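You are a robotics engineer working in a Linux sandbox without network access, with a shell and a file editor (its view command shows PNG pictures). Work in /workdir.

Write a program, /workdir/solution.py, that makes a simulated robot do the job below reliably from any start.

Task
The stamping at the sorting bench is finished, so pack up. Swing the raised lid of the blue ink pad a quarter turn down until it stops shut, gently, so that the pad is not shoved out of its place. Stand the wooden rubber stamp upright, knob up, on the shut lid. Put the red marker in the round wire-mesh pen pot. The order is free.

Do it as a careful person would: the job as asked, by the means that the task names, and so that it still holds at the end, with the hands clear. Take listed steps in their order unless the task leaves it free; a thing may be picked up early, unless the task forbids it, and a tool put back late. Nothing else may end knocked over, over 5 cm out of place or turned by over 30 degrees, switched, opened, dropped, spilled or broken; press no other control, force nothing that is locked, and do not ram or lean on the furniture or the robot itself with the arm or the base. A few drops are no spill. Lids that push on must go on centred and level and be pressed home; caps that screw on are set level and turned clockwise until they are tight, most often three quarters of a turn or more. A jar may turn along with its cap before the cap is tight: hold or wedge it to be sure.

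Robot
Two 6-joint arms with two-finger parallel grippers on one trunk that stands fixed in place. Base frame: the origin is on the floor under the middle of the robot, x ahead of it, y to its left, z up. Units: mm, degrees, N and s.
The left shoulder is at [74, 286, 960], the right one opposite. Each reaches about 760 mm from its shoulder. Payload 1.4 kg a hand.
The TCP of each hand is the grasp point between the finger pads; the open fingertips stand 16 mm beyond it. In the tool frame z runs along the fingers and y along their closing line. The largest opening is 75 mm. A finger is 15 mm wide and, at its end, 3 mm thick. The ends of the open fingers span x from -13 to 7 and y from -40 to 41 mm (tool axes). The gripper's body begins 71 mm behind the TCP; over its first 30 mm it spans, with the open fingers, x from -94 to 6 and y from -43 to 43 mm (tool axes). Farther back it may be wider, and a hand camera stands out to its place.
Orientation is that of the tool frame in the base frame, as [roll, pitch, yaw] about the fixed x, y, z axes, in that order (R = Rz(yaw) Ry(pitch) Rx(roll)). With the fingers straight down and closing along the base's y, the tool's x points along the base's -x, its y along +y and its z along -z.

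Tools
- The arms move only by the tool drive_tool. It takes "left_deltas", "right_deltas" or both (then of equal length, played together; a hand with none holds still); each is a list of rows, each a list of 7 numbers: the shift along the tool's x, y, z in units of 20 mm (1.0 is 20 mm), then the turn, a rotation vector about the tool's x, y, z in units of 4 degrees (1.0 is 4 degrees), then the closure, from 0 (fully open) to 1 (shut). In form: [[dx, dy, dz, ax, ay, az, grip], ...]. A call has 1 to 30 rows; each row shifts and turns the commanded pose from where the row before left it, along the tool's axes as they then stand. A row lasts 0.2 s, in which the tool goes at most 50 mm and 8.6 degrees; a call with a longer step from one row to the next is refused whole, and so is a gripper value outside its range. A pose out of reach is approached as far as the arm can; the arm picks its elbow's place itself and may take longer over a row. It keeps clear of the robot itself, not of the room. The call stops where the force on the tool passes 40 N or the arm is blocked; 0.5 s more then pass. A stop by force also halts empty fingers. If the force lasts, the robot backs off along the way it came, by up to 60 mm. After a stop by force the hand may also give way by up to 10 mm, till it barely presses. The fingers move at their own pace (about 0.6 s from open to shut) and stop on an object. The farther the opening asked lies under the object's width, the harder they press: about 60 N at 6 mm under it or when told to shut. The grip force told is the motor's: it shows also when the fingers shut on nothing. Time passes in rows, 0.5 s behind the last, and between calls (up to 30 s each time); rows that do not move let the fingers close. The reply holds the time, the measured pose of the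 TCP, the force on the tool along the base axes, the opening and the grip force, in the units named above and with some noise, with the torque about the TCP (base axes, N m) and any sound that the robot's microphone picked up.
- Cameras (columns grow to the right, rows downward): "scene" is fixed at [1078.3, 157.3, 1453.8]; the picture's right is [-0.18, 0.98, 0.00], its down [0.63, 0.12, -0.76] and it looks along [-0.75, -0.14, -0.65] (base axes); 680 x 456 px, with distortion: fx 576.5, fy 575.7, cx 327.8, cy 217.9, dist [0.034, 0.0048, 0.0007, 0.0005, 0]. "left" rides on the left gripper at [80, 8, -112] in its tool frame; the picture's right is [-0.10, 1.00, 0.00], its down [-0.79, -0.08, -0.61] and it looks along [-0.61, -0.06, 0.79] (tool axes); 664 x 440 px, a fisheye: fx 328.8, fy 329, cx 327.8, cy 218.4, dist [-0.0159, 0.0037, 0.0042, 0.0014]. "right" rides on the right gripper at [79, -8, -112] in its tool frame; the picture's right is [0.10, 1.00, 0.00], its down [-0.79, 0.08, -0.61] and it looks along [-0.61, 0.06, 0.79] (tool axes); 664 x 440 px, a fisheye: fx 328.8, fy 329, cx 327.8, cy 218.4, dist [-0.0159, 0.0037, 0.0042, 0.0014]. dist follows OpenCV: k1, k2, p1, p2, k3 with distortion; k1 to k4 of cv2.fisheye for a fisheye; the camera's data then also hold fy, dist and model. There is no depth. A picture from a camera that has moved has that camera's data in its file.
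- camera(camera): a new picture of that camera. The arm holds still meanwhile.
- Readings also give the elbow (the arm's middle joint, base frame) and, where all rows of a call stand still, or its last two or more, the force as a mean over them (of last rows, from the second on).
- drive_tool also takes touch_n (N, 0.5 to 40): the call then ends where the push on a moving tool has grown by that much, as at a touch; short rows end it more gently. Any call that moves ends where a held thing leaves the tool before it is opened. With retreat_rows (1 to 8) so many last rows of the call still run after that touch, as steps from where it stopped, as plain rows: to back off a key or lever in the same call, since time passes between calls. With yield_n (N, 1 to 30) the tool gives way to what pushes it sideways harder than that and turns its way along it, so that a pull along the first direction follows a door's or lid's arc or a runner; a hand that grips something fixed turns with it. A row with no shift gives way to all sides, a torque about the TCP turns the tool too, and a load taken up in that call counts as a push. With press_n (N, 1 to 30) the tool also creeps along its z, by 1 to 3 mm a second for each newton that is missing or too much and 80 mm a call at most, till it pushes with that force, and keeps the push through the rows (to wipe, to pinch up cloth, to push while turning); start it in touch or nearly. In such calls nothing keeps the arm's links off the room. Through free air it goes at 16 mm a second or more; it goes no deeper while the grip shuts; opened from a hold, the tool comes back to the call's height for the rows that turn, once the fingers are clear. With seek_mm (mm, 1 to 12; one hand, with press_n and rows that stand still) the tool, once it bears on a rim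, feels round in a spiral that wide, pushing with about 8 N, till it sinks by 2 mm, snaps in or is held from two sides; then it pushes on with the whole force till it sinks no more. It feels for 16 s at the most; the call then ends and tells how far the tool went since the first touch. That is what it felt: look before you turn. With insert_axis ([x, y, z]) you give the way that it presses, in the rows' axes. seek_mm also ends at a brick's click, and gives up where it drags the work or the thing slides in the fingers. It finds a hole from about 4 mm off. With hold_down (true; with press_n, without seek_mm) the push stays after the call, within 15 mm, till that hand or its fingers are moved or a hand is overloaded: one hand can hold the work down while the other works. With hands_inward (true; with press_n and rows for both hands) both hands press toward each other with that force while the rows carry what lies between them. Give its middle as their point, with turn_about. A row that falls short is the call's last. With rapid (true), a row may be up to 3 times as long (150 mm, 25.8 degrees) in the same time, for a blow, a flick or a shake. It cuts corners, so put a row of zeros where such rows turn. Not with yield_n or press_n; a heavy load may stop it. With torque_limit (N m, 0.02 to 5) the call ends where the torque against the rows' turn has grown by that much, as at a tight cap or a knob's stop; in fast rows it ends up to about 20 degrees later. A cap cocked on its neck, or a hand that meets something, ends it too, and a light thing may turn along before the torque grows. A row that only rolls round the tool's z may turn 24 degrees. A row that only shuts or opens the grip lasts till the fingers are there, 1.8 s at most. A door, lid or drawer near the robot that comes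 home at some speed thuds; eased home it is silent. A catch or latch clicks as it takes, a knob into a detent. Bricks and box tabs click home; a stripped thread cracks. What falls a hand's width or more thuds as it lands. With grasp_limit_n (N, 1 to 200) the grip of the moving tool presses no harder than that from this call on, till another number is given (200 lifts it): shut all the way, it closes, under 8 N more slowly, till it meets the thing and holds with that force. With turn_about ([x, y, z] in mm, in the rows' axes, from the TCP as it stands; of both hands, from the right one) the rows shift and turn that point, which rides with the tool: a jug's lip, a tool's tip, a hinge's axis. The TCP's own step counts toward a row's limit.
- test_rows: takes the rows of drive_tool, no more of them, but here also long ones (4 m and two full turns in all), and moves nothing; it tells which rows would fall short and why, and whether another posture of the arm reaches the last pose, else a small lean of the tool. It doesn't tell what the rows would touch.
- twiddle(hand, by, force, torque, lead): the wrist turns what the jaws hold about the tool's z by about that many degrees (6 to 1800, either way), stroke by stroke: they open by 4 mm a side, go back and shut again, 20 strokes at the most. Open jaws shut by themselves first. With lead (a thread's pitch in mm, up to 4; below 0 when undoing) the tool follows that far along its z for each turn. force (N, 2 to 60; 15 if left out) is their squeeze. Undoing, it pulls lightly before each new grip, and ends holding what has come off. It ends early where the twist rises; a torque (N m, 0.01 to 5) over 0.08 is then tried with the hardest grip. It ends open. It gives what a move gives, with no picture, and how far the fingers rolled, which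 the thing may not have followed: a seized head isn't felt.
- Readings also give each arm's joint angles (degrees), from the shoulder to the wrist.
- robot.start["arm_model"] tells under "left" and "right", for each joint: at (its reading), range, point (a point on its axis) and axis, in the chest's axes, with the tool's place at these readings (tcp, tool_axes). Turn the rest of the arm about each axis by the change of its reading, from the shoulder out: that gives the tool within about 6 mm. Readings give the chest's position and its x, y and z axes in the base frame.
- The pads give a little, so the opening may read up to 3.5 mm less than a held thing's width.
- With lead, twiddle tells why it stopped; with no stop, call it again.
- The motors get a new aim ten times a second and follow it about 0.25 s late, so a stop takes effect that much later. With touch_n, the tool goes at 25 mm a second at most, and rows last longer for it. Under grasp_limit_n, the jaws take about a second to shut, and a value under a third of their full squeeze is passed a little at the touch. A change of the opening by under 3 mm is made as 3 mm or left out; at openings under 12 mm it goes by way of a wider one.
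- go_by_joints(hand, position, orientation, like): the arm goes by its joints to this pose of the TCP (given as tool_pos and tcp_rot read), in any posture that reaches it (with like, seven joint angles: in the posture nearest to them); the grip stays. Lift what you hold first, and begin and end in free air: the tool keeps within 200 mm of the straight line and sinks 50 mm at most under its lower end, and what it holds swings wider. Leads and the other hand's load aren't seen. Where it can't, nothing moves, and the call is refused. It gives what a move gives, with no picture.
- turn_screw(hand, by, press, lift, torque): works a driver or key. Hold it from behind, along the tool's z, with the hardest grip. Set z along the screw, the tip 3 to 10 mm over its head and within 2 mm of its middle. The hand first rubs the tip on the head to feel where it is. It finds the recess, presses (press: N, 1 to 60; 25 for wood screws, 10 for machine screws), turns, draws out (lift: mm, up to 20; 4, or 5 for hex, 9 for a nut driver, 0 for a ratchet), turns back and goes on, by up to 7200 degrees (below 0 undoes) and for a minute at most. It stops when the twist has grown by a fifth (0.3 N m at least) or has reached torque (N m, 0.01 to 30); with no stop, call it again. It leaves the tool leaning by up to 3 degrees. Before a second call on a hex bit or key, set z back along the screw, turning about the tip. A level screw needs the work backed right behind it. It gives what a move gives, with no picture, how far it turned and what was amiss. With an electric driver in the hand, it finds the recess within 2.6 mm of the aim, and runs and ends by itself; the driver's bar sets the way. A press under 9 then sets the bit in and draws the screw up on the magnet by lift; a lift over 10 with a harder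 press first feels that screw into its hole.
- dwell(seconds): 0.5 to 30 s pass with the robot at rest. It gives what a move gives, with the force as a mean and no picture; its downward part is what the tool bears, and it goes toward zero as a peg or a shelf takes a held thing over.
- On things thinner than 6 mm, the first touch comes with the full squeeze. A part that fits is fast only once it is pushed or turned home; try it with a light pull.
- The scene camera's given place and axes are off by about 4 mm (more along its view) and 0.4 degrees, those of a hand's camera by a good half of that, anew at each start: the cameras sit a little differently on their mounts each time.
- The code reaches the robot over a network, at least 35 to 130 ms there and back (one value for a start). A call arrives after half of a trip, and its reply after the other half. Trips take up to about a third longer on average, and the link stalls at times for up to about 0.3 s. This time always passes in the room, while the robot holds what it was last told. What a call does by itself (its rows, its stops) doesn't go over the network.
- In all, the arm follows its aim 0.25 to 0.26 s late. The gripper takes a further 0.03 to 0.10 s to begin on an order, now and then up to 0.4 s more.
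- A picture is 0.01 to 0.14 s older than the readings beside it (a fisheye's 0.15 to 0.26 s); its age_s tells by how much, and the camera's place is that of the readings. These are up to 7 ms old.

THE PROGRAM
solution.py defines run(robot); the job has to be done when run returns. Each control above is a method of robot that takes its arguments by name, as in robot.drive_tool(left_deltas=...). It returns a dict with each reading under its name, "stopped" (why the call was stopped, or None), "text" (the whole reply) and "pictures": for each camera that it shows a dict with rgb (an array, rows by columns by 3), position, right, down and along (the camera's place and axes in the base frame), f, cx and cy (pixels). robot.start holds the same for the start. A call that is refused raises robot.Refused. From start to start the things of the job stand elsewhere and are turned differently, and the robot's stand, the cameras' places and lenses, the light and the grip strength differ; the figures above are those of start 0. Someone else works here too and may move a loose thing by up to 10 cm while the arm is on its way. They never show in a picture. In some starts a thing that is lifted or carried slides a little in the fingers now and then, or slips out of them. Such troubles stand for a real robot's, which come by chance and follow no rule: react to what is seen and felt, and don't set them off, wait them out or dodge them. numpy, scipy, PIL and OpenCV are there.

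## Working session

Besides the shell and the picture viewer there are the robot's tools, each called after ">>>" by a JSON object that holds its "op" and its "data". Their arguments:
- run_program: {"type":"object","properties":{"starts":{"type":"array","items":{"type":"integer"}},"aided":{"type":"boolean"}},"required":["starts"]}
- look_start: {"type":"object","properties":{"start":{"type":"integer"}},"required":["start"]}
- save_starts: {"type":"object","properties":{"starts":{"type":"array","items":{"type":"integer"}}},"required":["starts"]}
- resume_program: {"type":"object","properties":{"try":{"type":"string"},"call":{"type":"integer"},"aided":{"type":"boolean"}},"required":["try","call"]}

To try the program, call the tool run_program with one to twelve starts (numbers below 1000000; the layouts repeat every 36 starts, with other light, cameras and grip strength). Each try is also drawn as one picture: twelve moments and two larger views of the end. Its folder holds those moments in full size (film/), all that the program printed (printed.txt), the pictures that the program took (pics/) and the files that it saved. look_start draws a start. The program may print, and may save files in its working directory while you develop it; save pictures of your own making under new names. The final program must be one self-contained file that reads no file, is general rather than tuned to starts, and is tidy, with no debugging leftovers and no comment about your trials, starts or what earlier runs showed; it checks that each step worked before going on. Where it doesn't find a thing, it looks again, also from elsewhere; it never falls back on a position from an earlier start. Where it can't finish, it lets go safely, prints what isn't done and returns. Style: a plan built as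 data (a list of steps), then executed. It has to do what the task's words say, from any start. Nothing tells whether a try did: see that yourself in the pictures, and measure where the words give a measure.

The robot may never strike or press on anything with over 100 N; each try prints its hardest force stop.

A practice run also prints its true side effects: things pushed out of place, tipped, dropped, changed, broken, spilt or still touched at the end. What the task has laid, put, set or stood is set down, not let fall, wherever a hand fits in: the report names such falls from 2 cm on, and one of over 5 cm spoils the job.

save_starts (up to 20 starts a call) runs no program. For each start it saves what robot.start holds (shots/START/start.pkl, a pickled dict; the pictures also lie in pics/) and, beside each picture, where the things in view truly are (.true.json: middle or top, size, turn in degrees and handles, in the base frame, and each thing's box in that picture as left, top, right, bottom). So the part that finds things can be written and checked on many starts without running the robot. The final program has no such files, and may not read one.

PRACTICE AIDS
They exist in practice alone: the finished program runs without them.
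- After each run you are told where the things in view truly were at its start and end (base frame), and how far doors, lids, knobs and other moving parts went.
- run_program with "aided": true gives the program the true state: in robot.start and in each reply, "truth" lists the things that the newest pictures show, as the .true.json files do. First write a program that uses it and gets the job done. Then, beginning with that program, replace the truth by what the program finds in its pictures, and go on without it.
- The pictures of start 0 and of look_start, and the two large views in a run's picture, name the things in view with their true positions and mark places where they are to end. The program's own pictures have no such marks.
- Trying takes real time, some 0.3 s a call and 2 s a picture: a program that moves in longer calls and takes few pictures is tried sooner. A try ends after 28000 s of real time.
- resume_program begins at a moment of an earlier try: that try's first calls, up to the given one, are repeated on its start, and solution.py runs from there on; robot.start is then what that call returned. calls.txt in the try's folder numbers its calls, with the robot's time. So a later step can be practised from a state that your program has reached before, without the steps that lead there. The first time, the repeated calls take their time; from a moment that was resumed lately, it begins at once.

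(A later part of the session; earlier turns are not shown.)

```bash
cd /workdir; ls; wc -l src/*.py; cat src/a_head.py src/b_shapes.py
```

```text
bench.py
build.sh
bview.py
data.py
dev.py
devlog.py
e1.py
ed.py
exp1.py
exp10.py
exp11.py
exp12.py
exp2.py
exp3.py
exp4.py
exp5.py
exp6.py
exp7.py
exp8.py
exp9.py
f_job_old.py
gal.py
hist.py
kin0.py
lib.py
mk.sh
pics
runs
sheet.py
shots
show.py
solution.py
src
src_v1
src_v2
start0
t2.py
t3.py
t4.py
t5.py
t6.py
t7.py
t_b.py
t_c.py
t_col.py
t_col2.py
t_ease.py
t_false.py
t_fing.py
t_fp.py
t_hand.py
t_held.py
t_k.py
t_lift.py
t_lift2.py
t_low.py
t_os.py
t_plan.py
t_plan2.py
t_plan3.py
t_scene.py
t_two.py
v
   97 src/a_head.py
  178 src/b_shapes.py
  275 src/c_view.py
  229 src/d_arm.py
  277 src/e_plan.py
  409 src/f_job.py
 1465 total
"""Pack up the stamping bench: shut the ink pad, stand the stamp on it, put the marker in the pen pot.

Units are mm and degrees, in the robot's base frame unless a name says otherwise.
"""
from collections import namedtuple
from itertools import combinations_with_replacement, product

import cv2
import numpy as np
from scipy.spatial import ConvexHull
from scipy.spatial.transform import Rotation

BENCH_Z = 720.0
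X, Y, Z = np.eye(3)


# ---------------------------------------------------------------- geometry

def unit(v):
    v = np.asarray(v, float)
    return v / np.maximum(np.linalg.norm(v, axis=-1, keepdims=True), 1e-9)


def turn(axis, degrees):
    """Rotation matrix (or a stack of them, for an array of angles) about an axis."""
    x, y, z = unit(axis)
    cross, angle = np.array([[0, -z, y], [z, 0, -x], [-y, x, 0]]), np.radians(degrees)[..., None, None]
    return np.eye(3) + np.sin(angle) * cross + (1 - np.cos(angle)) * (cross @ cross)


def turn_vector(matrix):
    return Rotation.from_matrix(matrix).as_rotvec(degrees=True)


def turn_onto(a, b):
    """The least rotation that takes direction a to direction b."""
    return Rotation.align_vectors([b], [a])[0].as_matrix()


def ramp(value, low, high):
    return np.clip((value - low) / (high - low), 0, 1)


def spaced(low, high, step):
    """Middles of the equal pieces, about a step long, of an interval."""
    count = max(1, round((high - low) / step))
    return low + (np.arange(count) + 0.5) * (high - low) / count


class Pose:
    """A place and a rotation matrix whose columns are the local axes; or arrays of both."""

    def __init__(self, at, axes=np.eye(3)):
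        at, axes = np.asarray(at, float), np.asarray(axes, float)
        shape = np.broadcast_shapes(at.shape[:-1], axes.shape[:-2])
        self.at, self.axes = np.broadcast_to(at, (*shape, 3)), np.broadcast_to(axes, (*shape, 3, 3))

    @staticmethod
    def join(*paths):
        """Single poses and lists of them, one after the other."""
        return Pose(np.vstack([path.at for path in paths]), np.vstack([path.axes.reshape(-1, 3, 3) for path in paths]))

    def __getitem__(self, index):
        return Pose(self.at[index], self.axes[index])

    def __matmul__(self, other):
        return Pose((self.axes @ other.at[..., None])[..., 0] + self.at, self.axes @ other.axes)

    def outer(self, points):
        """Local points (one, or a list) in the outer frame."""
        points = np.asarray(points, float)
        return points @ np.swapaxes(self.axes, -1, -2) + (self.at if points.ndim == 1 else self.at[..., None, :])

    def inner(self, points):
        """Outer points in the frame of a single pose."""
        return (np.asarray(points, float) - self.at) @ self.axes

    def inverse(self):
        return Pose(-(self.at[..., None, :] @ self.axes)[..., 0, :], np.swapaxes(self.axes, -1, -2))

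    def shifted(self, by):
        return Pose(self.at + by, self.axes)

    def backed(self, distance):
        return self.shifted(-distance * self.axes[..., 2])

    def toward(self, other, shares):
        """Poses so many shares of the straight way to another."""
        turns = Rotation.from_rotvec(np.outer(shares, turn_vector(other.axes @ self.axes.T)), degrees=True)
        return Pose(self.at + np.outer(shares, other.at - self.at), turns.as_matrix() @ self.axes)


ORIGIN = Pose(np.zeros(3))


def angle_between(poses, other):
    return np.linalg.norm(turn_vector(poses.axes @ other.axes.T), axis=-1)


# ---------------------------------------------------------------- what the things look like

EDGE_BINS = 12
WOOD, RED, WHITE, GREY, TIN, FELT, LID, HIDDEN, CLOTH = COLOURS = range(EDGE_BINS, EDGE_BINS + 9)

# Outline points with their tangents, and points that should show a colour, in the thing's own frame.
Template = namedtuple("Template", "points tangents spots colours")


class Box:
    def __init__(self, low, high, pose=ORIGIN):
        self.low, self.high, self.pose = np.array(low, float), np.array(high, float), pose

    def outline(self, eye, step):
        points, tangents = [], []
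        for axis, corner in product(range(3), product(*zip(self.low, self.high))):
            if corner[axis] == self.low[axis] and self.high[axis] - self.low[axis] > 10:
                line = np.outer(spaced(0, self.high[axis] - self.low[axis], step), np.eye(3)[axis]) + corner
                points.append(self.pose.outer(line))
                tangents.append(np.tile(self.pose.axes[:, axis], (len(line), 1)))
        return np.vstack(points), np.vstack(tangents)

    def covers(self, eye, points, beyond):
        """Whether the sight line to each point (with beyond: also past it) runs through the box."""
        start = self.pose.inner(eye)
        ray = self.pose.inner(points) - start + 1e-9
        a, b = (self.low + 0.5 - start) / ray, (self.high - 0.5 - start) / ray
        enter, leave = np.minimum(a, b).max(1), np.maximum(a, b).min(1)
        return (enter < leave) & (beyond | (enter < 1))

    def distance(self, points):
        local = self.pose.inner(points)
        return np.linalg.norm(local - np.clip(local, self.low, self.high), axis=-1)


class Ball:
    def __init__(self, middle, radius):
        self.middle, self.radius = np.array(middle, float), radius

    def outline(self, eye, step):
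        sight = unit(self.middle - eye)
        spokes = turn(sight, spaced(0, 360, np.degrees(step / self.radius))) @ unit(np.cross(sight, [0.6, 0.7, 0.1]))
        return self.middle + self.radius * spokes, np.cross(sight, spokes)

    def covers(self, eye, points, beyond):
        ray = unit(points - eye)
        depth = ray @ (self.middle - eye)
        near = np.linalg.norm(eye + depth[:, None] * ray - self.middle, axis=1) < self.radius - 0.5
        return near & (beyond | (depth < np.linalg.norm(points - eye, axis=1)))

    def distance(self, points):
        return np.linalg.norm(points - self.middle, axis=-1) - self.radius


class Post:
    """An upright cylinder."""

    def __init__(self, foot, radius, height):
        self.foot, self.radius, self.height = np.array(foot, float), radius, height

    def distance(self, points):
        x, y, z = np.moveaxis(points - self.foot, -1, 0)
        return np.hypot(np.maximum(np.hypot(x, y) - self.radius, 0), z - np.clip(z, 0, self.height))


def seen_outline(solids, eye, step, silhouette):
    points, tangents = map(np.vstack, zip(*(solid.outline(eye, step) for solid in solids)))
    hidden = np.any([solid.covers(eye, points, silhouette) for solid in solids], axis=0)
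    return points[~hidden], tangents[~hidden]


def ring(radius, height, step):
    spokes = turn(Z, spaced(0, 360, np.degrees(step / radius))) @ X
    return radius * spokes + height * Z, np.cross(Z, spokes)


def painted(*groups):
    spots = np.vstack([np.reshape(points, (-1, 3)) for _, points in groups]).astype(float)
    return spots, np.concatenate([np.full(np.size(points) // 3, colour) for colour, points in groups])


class Pad:
    """The ink pad: origin under its middle, x along the hinge, the hinge at +y."""
    name = "ink pad"
    HALF_LENGTH, HALF_WIDTH, HINGE_Z, FELT_Z, TOP = 55.0, 36.0, 8.0, 10.0, 15.0
    rest, key_spot, key_colour, span = ORIGIN, 8 * Z, TIN, 66.0

    def __init__(self, lid_angle, lid_colour, fair):
        self.lid_angle, self.lid_colour, self.fair = lid_angle, lid_colour, fair
        self.yaws = np.arange(0, 360 if lid_angle else 180, 7.5)
        a, b = self.HALF_LENGTH, self.HALF_WIDTH
        self.lid = Pose(np.array([0, b, self.HINGE_Z]), turn(X, -lid_angle))
        self.solids = [Box([-a, -b, 0], [a, b, self.TOP])] if not lid_angle else [
            Box([-a, -b, 5], [a, b, 7]),
            Box([5.5 - a, 4.5 - b, 8.8], [a - 5.5, b - 4.5, self.FELT_Z]),
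            Box([0.5 - a, 0.5 - 2 * b, 0], [a - 0.5, -1, 7.5], self.lid)]

    def template(self, eye, step):
        face = np.array(list(product([-36, -12, 12, 36], [-18, 18], [self.FELT_Z])))
        lid = self.lid.outer(face - [0, self.HALF_WIDTH, 5])
        behind = 122 if self.lid_angle > 90 else 50
        around = [*product([-35, 35], [-50, behind], [0]), (-69, 0, 0), (69, 0, 0)]
        hidden = self.solids[-1].covers(eye, face, False)
        faces = [(FELT, face[~hidden]), (HIDDEN, face[hidden]), (self.lid_colour, lid[::2])] if self.lid_angle else [(LID, lid)]
        return Template(*seen_outline(self.solids, eye, 2 * step, False), *painted(*faces, (CLOTH, around)))


class Stamp:
    """The stamp: origin under its foot, z up to the knob, x along the block."""
    name = "rubber stamp"
    KNOB, KNOB_RADIUS = 60.5 * Z, 16.3
    key_spot, key_colour, span = 20 * Z, WOOD, 45.0
    solids = [Box([-30, -15, 3], [30, 15, 16]), Ball(KNOB, KNOB_RADIUS), Ball(47 * Z, 11), Ball(36 * Z, 7), Ball(25 * Z, 8)]
    balls = np.array([[0, 0, 60.5, 17], [0, 0, 36, 12], *product([-22, 0, 22], [-7, 7], [10], [10])], float)

    def __init__(self, rest, fair):
        self.rest, self.fair, self.upright = rest, fair, rest.axes[2, 2] > 0.99
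        self.yaws = np.arange(0, 180 if self.upright else 360, 15.0)

    def template(self, eye, step):
        points, tangents = seen_outline(self.solids, eye, step, True)
        middles = np.where(points[:, 2:] > 30, self.KNOB, 12 * Z)
        away = np.cross(tangents, unit(points - eye))
        around = points + 6 * unit(away * np.sum(away * (points - middles), axis=1, keepdims=True))
        around = around[points[:, 2] < 22]
        wood = [*product([-22, 22], [-8, 8], [16]), *product([-8, 8], [-8, 8], [61]), (0, 0, 40), (0, 0, 20)]
        return Template(points, tangents, *painted((WOOD, wood), (CLOTH, around[::max(1, len(around) // 6)])))


class Marker:
    """The marker: origin at the white end, z along it to the cap's end."""
    name = "red marker"
    LENGTH, RADIUS, BARREL = 164.5, 7.0, (20.0, 118.5)
    rest = Pose(np.array([-LENGTH / 2, 0, RADIUS]), turn(Y, 90))
    key_spot, key_colour, span, yaws, fair = LENGTH / 2 * Z, RED, LENGTH / 2, np.arange(0, 360, 5.0), 0.38
    solids = [Post((0, 0, 0), RADIUS + 1, LENGTH)]
    balls = np.array([[0, 0, z, 8] for z in np.linspace(7, LENGTH - 7, 12)])

    def template(self, eye, step):
        side = unit(np.cross(Z, eye))
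        front = np.cross(side, Z) * self.RADIUS

        def along(low, high, offsets, gap):
            return np.array([z * Z + offset * side for z in spaced(low, high, gap) for offset in offsets])

        sides = along(2, self.LENGTH - 2, (-self.RADIUS, self.RADIUS), 3 * step)
        bands = [z * Z + front + offset * side for z in self.BARREL for offset in (-2, 2)]
        ends = [z * Z + front * np.sign((eye[2] - z) * (1 if z else -1)) * -0.8 for z in (0, self.LENGTH)]
        tangents = [Z] * len(sides) + [side] * (len(bands) + len(ends))
        return Template(np.vstack([sides, bands, ends]), np.array(tangents), *painted(
            (WHITE, along(2, 14, (-2, 2), 6) + front), (RED, along(*self.BARREL, (-4, 4), 17) + 0.8 * front),
            (GREY, along(122, self.LENGTH, (-3, 3), 14) + 0.9 * front), (CLOTH, along(0, self.LENGTH, (-14, 14), 55))))


class Pot:
    """The pen pot: origin under its middle."""
    name = "pen pot"
    RADIUS, HEIGHT = 40.0, 98.0
    rest, key_spot, key_colour, span, yaws, fair = ORIGIN, 2 * Z, GREY, RADIUS, np.zeros(1), 0.32

    def __init__(self, *contents):
        self.solids = [Post((0, 0, 0), self.RADIUS + 1, self.HEIGHT), *contents]

    def template(self, eye, step):
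        rim, rim_tangents = ring(self.RADIUS - 1.5, self.HEIGHT - 2, 2 * step)
        across = 2.4 * unit(np.cross(rim_tangents, rim - eye))
        foot, foot_tangents = ring(self.RADIUS, 1.5, step)
        foot[foot @ eye < self.RADIUS ** 2, 2] = 8
        return Template(np.vstack([rim + across, rim - across, foot]), np.vstack([rim_tangents, rim_tangents, foot_tangents]),
                        *painted((GREY, rim[::max(1, len(rim) // 10)]), (GREY, ring(30, 2, 20)[0]), (CLOTH, ring(52, 0, 32)[0])))


SHUT_PAD, OPEN_PAD, FLAT_PAD, MARKER = Pad(0.0, LID, 0.48), Pad(85.0, TIN, 0.42), Pad(180.0, LID, 0.45), Marker()
POT, FULL_POT = Pot(), Pot(Post(Pot.HEIGHT * Z, 68, 70))
STAMP, STAMP_ON_LID = Stamp(ORIGIN, 0.36), Stamp(Pose(Pad.TOP * Z), 0.36)
STAMP_ON_SIDE, STAMP_ON_END = Stamp(Pose([0, 20, 16], turn(X, 90)), 0.39), Stamp(Pose([-20, 0, 35], turn(Y, 108.5)), 0.43)
```

```bash
cd /workdir; cat src/c_view.py
```

```text
# ---------------------------------------------------------------- finding things in a picture

class Sighting(namedtuple("Sighting", "shape pose score tilt sag", defaults=(1.0, np.eye(3), 0.0))):
    """Where a thing was seen and how well, and how much the hand that saw it was tilted and too low."""

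    @property
    def place(self):
        return self.pose.outer(self.shape.key_spot)

    def offset(self, other):
        """How far apart two sightings are; a turn counts as far as it moves the thing's ends."""
        yaw, period = turn_vector(self.pose.axes @ other.pose.axes.T)[2], 360 if self.shape.yaws[-1] > 180 else 180
        turned = abs((yaw + period / 2) % period - period / 2) * (len(self.shape.yaws) > 1)
        return np.linalg.norm(self.place - other.place) + np.radians(turned) * self.shape.span

    def matches(self, other, within=25):
        return self.shape is other.shape and self.offset(other) < within

    def turned_like(self, other):
        """A thing that looks the same after a half turn is taken to face the way it did before."""
        flip = self.shape.yaws[-1] < 180 and self.pose.axes[:, 0] @ other.pose.axes[:, 0] < 0
        return self._replace(pose=self.pose @ Pose(np.zeros(3), turn(Z, 180 * flip)))

    def overlaps(self, other):
        middles = other.pose.inner(self.pose.outer(self.shape.balls[:, :3]))
        return other.shape.solids[0].distance(middles).min() <= 0


def camera_pose(picture):
    axes = np.column_stack([picture["right"], picture["down"], picture["along"]])
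    return Pose(picture["position"], Rotation.from_matrix(axes).as_matrix())


def colour_maps(rgb):
    r, g, b = cv2.split(cv2.GaussianBlur(rgb, (0, 0), 0.8))
    warm, light = (r - b) / (r + b + 10), (r + g + b) / 3
    redness = (r - g) / (r + g + 10)
    cloth = abs(warm + 0.42) <= max(0.2, np.percentile(abs(warm + 0.42), 2))
    blueness, glow = warm / np.median(warm[cloth]), np.log2((light + 1) / np.median(light[cloth] + 1))
    tin = ramp(-warm, -0.1, 0.0)
    return [ramp(warm, 0.05, 0.15) * ramp(redness, -0.03, 0.01) * ramp(redness, 0.36, 0.26) * ramp(g - b, 0, 6) * ramp(r, 45, 75),
            ramp(redness, 0.08, 0.2) * ramp(warm, 0.03, 0.14) * ramp((g - b) / (r + 10), 0.2, 0.1),
            ramp(light, 60, 110) * ramp(abs(warm), 0.25, 0.15),
            ramp(abs(warm), 0.26, 0.14) * ramp(light, 150, 115) * ramp(redness, 0.2, 0.1),
            tin,
            tin * (0.3 + 0.7 * ramp(blueness, 0.75, 0.55) * ramp(glow + 1.5 * blueness, 1.5, 1.2)),
            tin * (0.3 + 0.7 * ramp(blueness, 0.03, 0.15) * ramp(glow + 0.8 * blueness, 0.85, 1.1)),
            np.full_like(light, 0.65),
            ramp(-warm, 0.04, 0.14)]


def edge_maps(rgb, cloth):
    """For each direction, how much each pixel lies on a straight edge, measured against the cloth's own mottle."""
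    smooth = cv2.GaussianBlur(np.sqrt(rgb + 10), (0, 0), 0.7)
    gx, gy = cv2.Scharr(smooth, -1, 1, 0), cv2.Scharr(smooth, -1, 0, 1)
    mottle = np.vstack([gx[cloth], gy[cloth]]) if cloth.sum() > 2000 else gx.reshape(-1, 3)
    size = np.linalg.norm(mottle, axis=1)
    mottle = mottle[size <= np.percentile(size, 85)]
    spread = mottle.T @ mottle / len(mottle)
    whiten = np.linalg.inv(np.linalg.cholesky(spread + (0.03 * np.trace(spread) + 1e-6) * np.eye(3))).astype(np.float32)
    gx, gy = gx @ whiten.T, gy @ whiten.T
    v, u = np.mgrid[-6:7, -6:7]
    maps = []
    for angle in np.arange(EDGE_BINS) * np.pi / EDGE_BINS:
        c, s = float(np.cos(angle)), float(np.sin(angle))
        line = np.exp(-(u * c + v * s) ** 2 / 18 - (v * c - u * s) ** 2 / 0.4).astype(np.float32)
        line /= line.sum()
        across = np.square(cv2.filter2D(gy * c - gx * s, -1, line)) @ np.ones(3, np.float32)
        along = cv2.filter2D(np.square(gx * c + gy * s) @ np.ones(3, np.float32), -1, line)
        maps.append(across / (cv2.dilate(across, np.ones((3, 3))) + 2 * along + 6))
    return maps


class Lens:
    """A camera at a pose, and the parts of its picture in which it can't see the bench."""

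    def __init__(self, picture, camera):
        self.picture, self.camera = picture, camera
        self.blind = np.ones(picture["rgb"].shape[:2], bool)
        self.blind[2:-2, 2:-2] = False
        if picture["model"] == "fisheye":
            v, u = np.indices(self.blind.shape)
            self.blind |= np.hypot(u - picture["cx"], v - picture["cy"]) > 1.04 * picture["f"]

    def project(self, points):
        p = self.picture
        x, y, z = np.moveaxis(self.camera.inner(points).astype(np.float32), -1, 0)
        k = [float(value) for value in p["dist"]]
        if p["model"] == "fisheye":
            radius = np.sqrt(x * x + y * y) + 1e-6
            angle = np.arctan2(radius, z)
            s = angle * angle
            scale = angle * (1 + s * (k[0] + s * (k[1] + s * (k[2] + s * k[3])))) / radius
            x, y = x * scale, y * scale
        else:
            z = np.maximum(z, 1)
            x, y = np.clip(x / z, -2, 2), np.clip(y / z, -2, 2)
            s = x * x + y * y
            scale = 1 + s * (k[0] + s * (k[1] + s * k[4]))
            x, y = (x * scale + 2 * k[2] * x * y + k[3] * (s + 2 * x * x),
                    y * scale + 2 * k[3] * x * y + k[2] * (s + 2 * y * y))
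        return p["cx"] + p["f"] * x, p["cy"] + p["fy"] * y

    def pixels(self, points):
        u, v = self.project(points)
        height, width = self.blind.shape
        return np.clip(v + 0.5, 0, height - 1).astype(int), np.clip(u + 0.5, 0, width - 1).astype(int)

    def pixels_per_mm(self, point):
        return self.picture["f"] / np.linalg.norm(point - self.camera.at)

    def sees(self, points):
        return ~self.blind[self.pixels(points)]

    def hull_mask(self, points):
        corners = cv2.convexHull(np.column_stack(self.project(points)).astype(np.int32))
        return cv2.fillConvexPoly(np.zeros(self.blind.shape, np.uint8), corners, 1) > 0

    def hide_hulls(self, hulls):
        for points in hulls:
            self.blind |= self.hull_mask(points)

    def hide_balls(self, balls):
        mask = np.zeros(self.blind.shape, np.uint8)
        for ball, u, v in zip(balls, *self.project(balls[:, :3])):
            if self.camera.inner(ball[:3])[2] > ball[3]:
                cv2.circle(mask, (int(u), int(v)), int(ball[3] * self.pixels_per_mm(ball[:3])), 1, -1)
        self.blind |= mask > 0


class View(Lens):
    """A picture with the evidence for edges and colours in it."""
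    UNSEEN, NO_EVIDENCE = np.array([0.2] * EDGE_BINS + [0.8] * len(COLOURS)), 0.2 * 0.8 ** 2

    def __init__(self, picture):
        super().__init__(picture, camera_pose(picture))
        self.tcp, self.likeliest = None, np.zeros(6)
        rgb = np.asarray(picture["rgb"], np.float32)
        colours = colour_maps(rgb)
        self.maps = np.stack(edge_maps(rgb, colours[-1] > 0.9) + colours)

    def mount(self, arm):
        """Put the camera where the hand is believed to be. Fits will lean back a little toward the plain reading."""
        self.camera, self.tcp = arm.pose @ arm.camera, arm.pose.at
        self.likeliest = 0.35 * np.array([0, 0, 0, *turn_vector(arm.tilt)[:2], -arm.sag])

    def evidence(self, reach):
        """The maps with each edge spread over so many pixels to either side, and neutral where the camera is blind."""
        maps, reach = self.maps.copy(), round(reach)
        maps[:, self.blind] = self.UNSEEN[:, None]
        for edges in maps[:EDGE_BINS * (reach > 0)]:
            disc = cv2.getStructuringElement(cv2.MORPH_ELLIPSE, (2 * reach + 1,) * 2)
            edges[:] = cv2.GaussianBlur(cv2.dilate(edges, disc), (0, 0), reach / 2)
        return maps

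    def share_seen(self, shape, pose):
        return self.sees(pose.outer(shape.template(pose.inner(self.camera.at), 6).points)).mean()

    def area(self, colour, outline):
        """About how many square millimetres of a colour show within an outline."""
        return self.maps[colour][self.hull_mask(outline) & ~self.blind].sum() / self.pixels_per_mm(outline.mean(0)) ** 2

    def scorer(self, shape, pose, step, maps):
        """A function that rates poses near this one: the mean edge evidence, scaled down where colours are amiss."""
        template = shape.template(pose.inner(self.camera.at), step)
        u0, v0 = self.project(pose.outer(template.points))
        u1, v1 = self.project(pose.outer(template.points + template.tangents))
        bins = np.rint(np.arctan2(v1 - v0, u1 - u0) * EDGE_BINS / np.pi).astype(int) % EDGE_BINS
        weights = np.hypot(u1 - u0, v1 - v0)
        points, layers = np.vstack([template.points, template.spots]), np.concatenate([bins, template.colours])

        def rate(poses):
            values = maps[(layers, *self.pixels(poses.outer(points)))]
            return values[:, :len(bins)] @ weights / weights.sum() * values[:, len(bins):].mean(1) ** 2

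        return rate

    def candidates(self, shape, middle, radius, count):
        """The best few distinct (x, y, yaw) on a coarse grid, for the thing at rest."""
        line = np.arange(-radius, radius + 1, 5.0)
        spots = np.stack(np.meshgrid(middle[0] + line, middle[1] + line, [BENCH_Z]), -1).reshape(-1, 3)
        key = self.pixels(spots + shape.rest.outer(shape.key_spot))
        coloured = cv2.dilate(self.maps[shape.key_colour] * ~self.blind, np.ones((5, 5)))[key] > 0.5
        distances = np.hypot(*(spots - middle)[:, :2].T)
        spots = spots[(coloured | (distances < 20)) & (distances <= radius) & within_reach(spots)]
        if not len(spots):
            return []
        scale = self.pixels_per_mm(np.median(spots, axis=0))
        maps = self.evidence(3 * scale)
        tiles = np.floor(spots[:, :2] * scale / (0.25 * self.picture["f"])) @ [1, 1000]
        scores = np.zeros((len(spots), len(shape.yaws)))
        for tile, (i, yaw) in product(np.unique(tiles), enumerate(shape.yaws)):
            poses = Pose(spots[tiles == tile], turn(Z, yaw)) @ shape.rest
            scores[tiles == tile, i] = self.scorer(shape, Pose(poses.at.mean(0), poses.axes[0]), 12, maps)(poses)
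        best = []
        while len(best) < count and scores.max() > 0.05:
            i, j = np.unravel_index(scores.argmax(), scores.shape)
            best.append((*spots[i, :2], shape.yaws[j]))
            alike = np.cos(np.radians(shape.yaws - shape.yaws[j])) > 0.9
            scores[np.ix_(np.linalg.norm(spots - spots[i], axis=1) < 11, alike)] = 0
        return best

    def fit(self, shape, poses_of, spread, doubt, reaches, likeliest=0.0):
        """Climb to the best parameters by the cross-entropy method; doubt is each one's prior deviation.
        The score is 0 for no evidence at all, and 1 for a fair match of the part that is in sight."""
        random = np.random.default_rng(0)
        mean, root = np.zeros(len(spread)), np.diag(spread)
        for maps in reaches:
            rate = self.scorer(shape, poses_of(mean[None])[0], 3.5, maps)
            for _ in range(6):
                tries = mean + random.normal(size=(90, len(mean))) @ root
                unlikely = 0.006 * np.square((tries - likeliest) / doubt).sum(1)
                elite = tries[np.argsort(rate(poses_of(tries)) - unlikely)[-14:]]
                root = np.linalg.cholesky(0.5 * root.T @ root + 0.5 * (elite - mean).T @ (elite - mean) / len(elite)).T
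                mean = elite.mean(0)
        poses = poses_of(mean[None])
        share = max(self.share_seen(shape, poses[0]), 0.65)
        return mean, float(rate(poses)[0] - self.NO_EVIDENCE) / (shape.fair - self.NO_EVIDENCE) / share

    def refine(self, shape, x, y, yaw, reaches):
        """Fit the thing at rest. A hand's camera is not quite where it is read, so its tilt and height are fitted too."""
        eye, pivot = self.camera.at, shape.rest.outer(shape.key_spot)[2] * Z
        tcp, loose = (eye, 0.05) if self.tcp is None else (self.tcp, 1.0)

        def frames(p):
            tilt = Rotation.from_rotvec(p[:, 3:5] @ [X, Y], degrees=True).as_matrix()
            up, sight = tilt[:, :, 2], np.array([x, y, BENCH_Z]) + pivot + p[:, :2] @ [X, Y] - eye
            depth = (up @ (tcp - eye) - (tcp[2] - BENCH_Z - pivot[2] - p[:, 5])) / np.sum(up * sight, axis=1)
            return tilt, Pose(eye + depth[:, None] * sight - tilt @ pivot, tilt @ turn(Z, yaw + p[:, 2])) @ shape.rest

        best, score = self.fit(shape, lambda p: frames(p)[1], [3, 3, 4, 2 * loose, 2 * loose, 3 * loose],
                               [99, 99, 99, 3 * loose, 3 * loose, 5 * loose], reaches, self.likeliest)
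        tilt, pose = (item[0] for item in frames(best[None]))
        return Sighting(shape, Pose(tcp + (pose.at - tcp) @ tilt - best[5] * Z, tilt.T @ pose.axes), score, tilt.T, best[5])

    def find(self, shape, middle, radius, *guesses):
        """Sightings of the thing within a radius of a place, the best first."""
        candidates = [*guesses, *self.candidates(shape, np.array(middle, float), radius, 6 if radius < 200 else 9)]
        if not candidates:
            return []
        scale = self.pixels_per_mm(np.array([*candidates[0][:2], BENCH_Z]))
        reaches = [self.evidence(mm * scale) for mm in (2.5, 1.0, 0)]
        return sorted((self.refine(shape, *candidate, reaches) for candidate in candidates), key=lambda found: -found.score)

    def find_any(self, shapes, middle, radius):
        return sorted((found for shape in shapes for found in self.find(shape, middle, radius)), key=lambda found: -found.score)

    def find_again(self, old, shapes):
        """The best sighting near an earlier one, or None. It takes less to believe that the thing has stayed."""
        guess = (*old.place[:2], turn_vector(old.pose.axes @ old.shape.rest.axes.T)[2])
        found = [new for shape in shapes for new in self.find(shape, old.place, 130, *[guess] * (shape is old.shape))]
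        found = [new.turned_like(old) for new in found if new.score > (0.35 if new.matches(old) else 1)]
        return max(found, key=lambda new: new.score + 0.3 * new.matches(old), default=None)

    def find_held(self, shape, hand, grasped):
        """The pose in the hand of a thing that may have slid or swung between the fingers since it was grasped."""
        reaches = [self.evidence(reach) for reach in (9, 3, 0)]
        for maps in reaches:
            maps[CLOTH] = 1
        doubt = np.array([4, 2, 5, 2, 10, 2])

        def slid(p):
            return Pose(p[:, :3], Rotation.from_rotvec(p[:, 3:], degrees=True).as_matrix()) @ grasped

        unmoved = self.fit(shape, lambda p: hand @ slid(p), np.ones(6), np.full(6, 2), reaches[1:])[1]
        fits = [self.fit(shape, lambda p: hand @ slid(p), doubt * boldness, doubt, reaches) for boldness in (0.5, 1, 2)]
        score, best = max(((score - 0.04 * np.square(p / doubt).sum(), p) for p, score in fits), key=lambda fit: fit[0])
        return slid(best[None])[0] if score > max(unmoved + 0.25, 0.9) else grasped


def within_reach(points):
    sideways = abs(points[..., 1]) - 300
    return (np.hypot(points[..., 0] - 60, sideways) < 760) & (points[..., 0] > -50)
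```

```bash
cd /workdir; cat src/d_arm.py
```

```text
# ---------------------------------------------------------------- the arms

OPEN = 75.0
# The corners of the shut fingertips, and the ways in which the fingers' flanks run up from them.
FINGERTIP = np.array(list(product([7, -8], [3, -3], [16])), float)
FLANKS = np.array([[7, 0, -36], [-34, 0, -36], [0, 12, -36], [0, -12, -36]], float)
# Balls (x, y, z, radius) in the tool frame. A finger's y counts from its inner face; its first few are its tip.
FINGER_BALLS = np.array([[2, 2, 11, 5], [-4, 2, 10, 5], [-3, 3, 0, 9], [-8, 4, -15, 14], [-7, 8, -34, 15], [-28, 6, -36, 13],
                         [-8, 11, -57, 17], [-36, 10, -56, 15], [-60, 9, -58, 14], [-83, 9, -60, 13]], float)
TIP_BALLS = 4
HAND_BALLS = np.array([*product([-18, -44, -70], [-24, 24], [-86], [24]), [-44, 0, -120, 32], [-44, 0, -166, 34],
                       [10, 0, -123, 10], [35, 0, -123, 10], [60, 0, -123, 12], [89, 0, -123, 24]], float)
FINGER_HULL = np.array([[9, -1, 18], [9, 5, 18], [-10, -1, 16], [8, 23, -55], [8, 25, -65], [8, -1, -65], [-60, -1, -65]], float)
PALM_HULL = np.array(list(product([2, -94], [-46, 0, 46], [-69, -101])), float)
TRUNK = [Box([-70, -430, 803], [168, 430, 872]), Post((0, 0, 0), 75, 810), Post((0, 0, 860), 40, 700),
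         Post((60, 300, 860), 48, 130), Post((60, -300, 860), 48, 130)]


class Setback(Exception):
    """A step didn't go as planned; it may be tried again."""


def hand_axes(heading, pitch, roll=0.0):
    """Fingers down, leaning by pitch toward the heading; with no roll they close along a level line."""
    return turn(Z, heading) @ turn(Y, -np.asarray(pitch, float)) @ np.diag([-1.0, 1, -1]) @ turn(Z, roll)


def both_fingers(points, opening):
    mirrored = [points.copy(), points.copy()]
    for copy, side in zip(mirrored, (1, -1)):
        copy[:, 1] = side * (copy[:, 1] + opening / 2)
    return mirrored


def carried(poses, balls):
    middles = poses.outer(balls[:, :3])
    return np.concatenate([middles, np.broadcast_to(balls[:, 3:], (*middles.shape[:-1], 1))], axis=-1)


class Load(namedtuple("Load", "origin grasped pose")):
    """A thing in the hand: where it lay, its pose in the hand when it was grasped, and now."""

    @property
    def shape(self):
        return self.origin.shape

    @property
    def balls(self):
        return carried(self.pose, self.shape.balls)


class Linkage:
    """An arm's kinematics: a yaw, three parallel pitch joints, then the wrist's yaw and roll."""
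    JOINTS = [0, 1, 3, 4, 5, 6]
    SQUARE = np.array([0, 0, 90, 0, 90, 0.0])
    STIFFNESS = np.array([1400, 1400, 1400, 175, 175, 175.0])  # N mm per degree

    def __init__(self, start, side):
        model = start["arm_model"][side]
        chest = Pose(start["chest position"], np.transpose(start["chest axes"]))
        self.zero, self.range = np.array(model["at"])[self.JOINTS], np.array(model["range"])[self.JOINTS]
        self.points = chest.outer(np.array(model["point"])[self.JOINTS])
        self.axes = np.array(model["axis"])[self.JOINTS] @ chest.axes.T
        self.tool = chest @ Pose(model["tcp"], Rotation.from_matrix(np.transpose(model["tool_axes"])).as_matrix())
        self.tool, self.points, self.axes = self.forward(self.SQUARE)
        self.zero = self.SQUARE
        self.wrist = np.array([*self.points[4, :2], self.points[5, 2]])

    def forward(self, angles):
        """The tool's pose, and each joint's point and axis."""
        moved, points, axes = ORIGIN, [], []
        for point, axis, angle in zip(self.points, self.axes, np.moveaxis(angles - self.zero, -1, 0)):
            rotation = turn(axis, angle)
            moved = moved @ Pose(point - rotation @ point, rotation)
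            points.append(moved.outer(point))
            axes.append(moved.axes @ axis)
        return moved @ self.tool, np.stack(points, -2), np.stack(axes, -2)

    def inverse(self, poses):
        """Joint angles for tool poses, and by how many degrees they stay inside their ranges."""
        moved = poses @ self.tool.inverse()
        x, y, z = np.moveaxis(moved.outer(self.wrist) - self.points[0], -1, 0)
        yaw = np.degrees(np.arctan2(y, x))
        m = turn(Z, -yaw) @ moved.axes
        pitch = np.arctan2(-m[..., 2, 0], m[..., 0, 0])
        swing, roll = np.arcsin(np.clip(m[..., 1, 0], -1, 1)), np.arctan2(-m[..., 1, 2], m[..., 1, 1])
        shoulder, upper, fore, hand = np.diff([*self.points[:4], self.wrist], axis=0) @ [1, 0, 1j]
        span = np.hypot(x, y) + 1j * z - shoulder - hand * np.exp(-1j * pitch)
        cosine = (abs(span) ** 2 + abs(upper) ** 2 - abs(fore) ** 2) / (2 * abs(span) * abs(upper))
        elbow = abs(upper) * span / abs(span) * np.exp(1j * np.arccos(np.clip(cosine, -1, 1)))
        first, second = np.angle(upper / elbow), np.angle(fore / (span - elbow))
        turns = np.degrees(np.stack([np.radians(yaw), first, second - first, pitch - second, swing, roll], -1))
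        angles = self.zero + turns * np.sign(np.sum(self.axes * [Z, Y, Y, Y, Z, X], axis=1))
        slack = np.minimum(angles - self.range[:, 0], self.range[:, 1] - angles).min(-1)
        stretch_left = abs(upper) + abs(fore) - abs(span)
        return angles, np.where(abs(cosine) < 1, np.minimum(slack, 0.7 * (stretch_left - 8)), -90)

    def sprung(self, poses, ways, force, give):
        """The aims for which the soft joints make the fingertips push these ways at these poses:
        with that force, or with less where the arm would give by more than so many mm."""
        angles = self.inverse(poses)[0]
        tool, points, axes = self.forward(angles)
        levers = np.sum(np.cross(axes, tool.outer(16 * Z)[..., None, :] - points) * ways[..., None, :], axis=-1)
        softness = np.sum(levers * np.radians(levers / self.STIFFNESS), axis=-1, keepdims=True)
        return self.forward(angles + np.minimum(force, give / softness) * levers / self.STIFFNESS)[0]

    def balls(self, angles, opening):
        """Balls that hold the hand (fingertips first, camera last) and balls that hold the arm behind it."""
        tool, points, axes = self.forward(angles)
        fingers = np.stack(both_fingers(FINGER_BALLS, opening), axis=1).reshape(-1, 4)
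        motor = points[..., 4, :] + 25 * axes[..., 4, :] * np.sign(self.axes[4, 2])
        links = [points[..., i, :] * (1 - share) + points[..., i + 1, :] * share for i in (1, 2) for share in (0.2, 0.4, 0.6, 0.8, 1)]
        middles = np.stack([*links, motor], -2)
        return carried(tool, np.vstack([fingers, HAND_BALLS])), np.insert(middles, 3, 42.0, axis=-1)


class Arm:
    """One arm: where it is read to be, where it is told to be, and what it holds."""

    def __init__(self, robot, side):
        self.robot, self.side, self.linkage = robot, side, Linkage(robot.start, side)
        self.base, self.picture = self.linkage.points[0], robot.start["pictures"][side]
        self.tilt, self.sag, self.opening, self.load = np.eye(3), 0.0, OPEN, None
        self.read(robot.start)
        self.aim = self.reading
        self.camera = self.reading.inverse() @ camera_pose(self.picture)
        outward = 50 * np.sign(self.base[1])
        self.home = Pose([*(self.base + 270 * turn(Z, outward) @ X)[:2], 1020], hand_axes(outward, 15))

    def read(self, reply):
        axes = Rotation.from_euler("xyz", reply[f"{self.side}_tcp_rot"], degrees=True).as_matrix()
        self.reading = Pose(reply[f"{self.side}_tool_pos"], axes)
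        self.angles = np.array(reply[f"{self.side}_joint angles"])[Linkage.JOINTS]
        self.width = reply[f"{self.side}_gripper_width"]

    @property
    def pose(self):
        """The reading, set right by the tilt and sag that the hand's camera has shown."""
        return Pose(self.reading.at - self.sag * Z, self.tilt @ self.reading.axes)

    @property
    def parked(self):
        return np.linalg.norm(self.pose.at - self.home.at) < 45

    def as_read(self, poses):
        return Pose(poses.at + self.sag * Z, self.tilt.T @ poses.axes)

    def learn(self, sighting):
        self.tilt, self.sag = sighting.tilt @ self.tilt, self.sag + sighting.sag

    def balls(self):
        balls = self.linkage.balls(self.angles, self.width)
        return np.vstack([*balls, carried(self.pose, self.load.balls)] if self.load else balls)

    def lens(self, opening, load=None):
        """The hand's camera in the tool frame, blind where the fingers and a load are in its way."""
        lens = Lens(self.picture, self.camera)
        lens.hide_hulls([*both_fingers(FINGER_HULL, opening), PALM_HULL])
        if load:
            lens.hide_balls(load.balls + [0, 0, 0, 2])
        return lens

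    def drive(self, aims, openings=None):
        """One row for each aim."""
        openings = np.broadcast_to(self.opening if openings is None else openings, len(aims.at))
        for first in range(0, len(openings), 30):
            batch = range(first, min(first + 30, len(openings)))
            steps = [(aims[i - 1] if i else self.aim).inverse() @ aims[i] for i in batch]
            rows = [[*step.at / 20, *turn_vector(step.axes) / 4, 1 - openings[i] / OPEN] for i, step in zip(batch, steps)]
            reply = self.robot.drive_tool(**{f"{self.side}_deltas": np.array(rows).tolist()})
            self.read(reply)
            self.aim, self.opening = aims[batch[-1]], float(openings[batch[-1]])
            trouble = reply["stopped"]
            if self.load and self.width < 5:
                trouble, self.load = f"the {self.load.shape.name} slipped out", None
            elif np.linalg.norm(self.reading.at - self.aim.at) > 145 or angle_between(self.reading, self.aim) > 27:
                trouble = trouble or "it lags far behind"
            if trouble:
                self.aim = self.reading
                raise Setback(f"the {self.side} arm stopped short: {trouble}")

    def follow(self, path, speed, opening=None):
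        """Take the aim along a fine path, at most speed mm a row, easing in and out."""
        path = Pose.join(self.aim, path)
        steps = path[:-1].inverse() @ path[1:]
        sizes = np.maximum(np.linalg.norm(steps.at, axis=1) / speed, np.linalg.norm(turn_vector(steps.axes), axis=1) / 5)
        clock = np.concatenate([[0], np.cumsum(sizes + 1e-6)])
        count = int(np.ceil(1.3 * clock[-1]))
        time = np.arange(1, count + 1) / count
        marks = np.interp(clock[-1] * (time - 0.3 * np.sin(2 * np.pi * time) / (2 * np.pi)), clock, np.arange(len(clock)))
        before = np.minimum(marks.astype(int), len(sizes) - 1)
        self.drive(Pose.join(*(path[i].toward(path[i + 1], [mark - i]) for i, mark in zip(before, marks))), opening)

    def aim_for(self, poses):
        """The aims that bring the hand to poses near by, given how it trails its aim now."""
        return Pose(poses.at + self.aim.at - self.pose.at, poses.axes @ self.pose.axes.T @ self.aim.axes)

    def line(self, target, speed=15, opening=None):
        self.follow(self.aim_for(target), speed, opening)

    def settle(self, target, within):
        """Go to a pose near by, and make up for the joints' friction until the reading is there."""
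        for _ in range(6):
            self.line(target)
            if np.linalg.norm(self.pose.at - target.at) < within or np.linalg.norm(self.reading.at - self.aim.at) > 27:
                break

    def lower(self, touch, beyond):
        """Go down in short steps to where the hand or its load should touch, and at most so far beyond.
        Where the hand stops following its aim, take the pressure off and tell how much higher than foreseen that is."""
        free = 0.0
        while (height := self.pose.at[2] - touch.at[2]) > -beyond:
            step = np.clip(height / 3, 3, 8)
            aside = np.clip(0.5 * (touch.at - self.pose.at), -step / 2, step / 2) * [1, 1, 0] * (height > 3)
            self.line(self.pose.shifted(aside - step * Z), 8)
            trail = self.reading.at[2] - self.aim.at[2]
            if height - (self.pose.at[2] - touch.at[2]) > 0.6 * step:
                free = trail
            elif trail > max(free + 6, 14):
                height = self.pose.at[2] - touch.at[2]
                self.line(self.pose.shifted((trail - 3) * Z), 8)
                return height
        return -np.inf

    def grip(self, opening, rows):
        """Move the fingers over so many rows, and give them time to get there."""
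        self.drive(Pose.join(*[self.aim] * (rows + 1)), [*np.linspace(self.opening, opening, rows + 1)[1:], opening])
```

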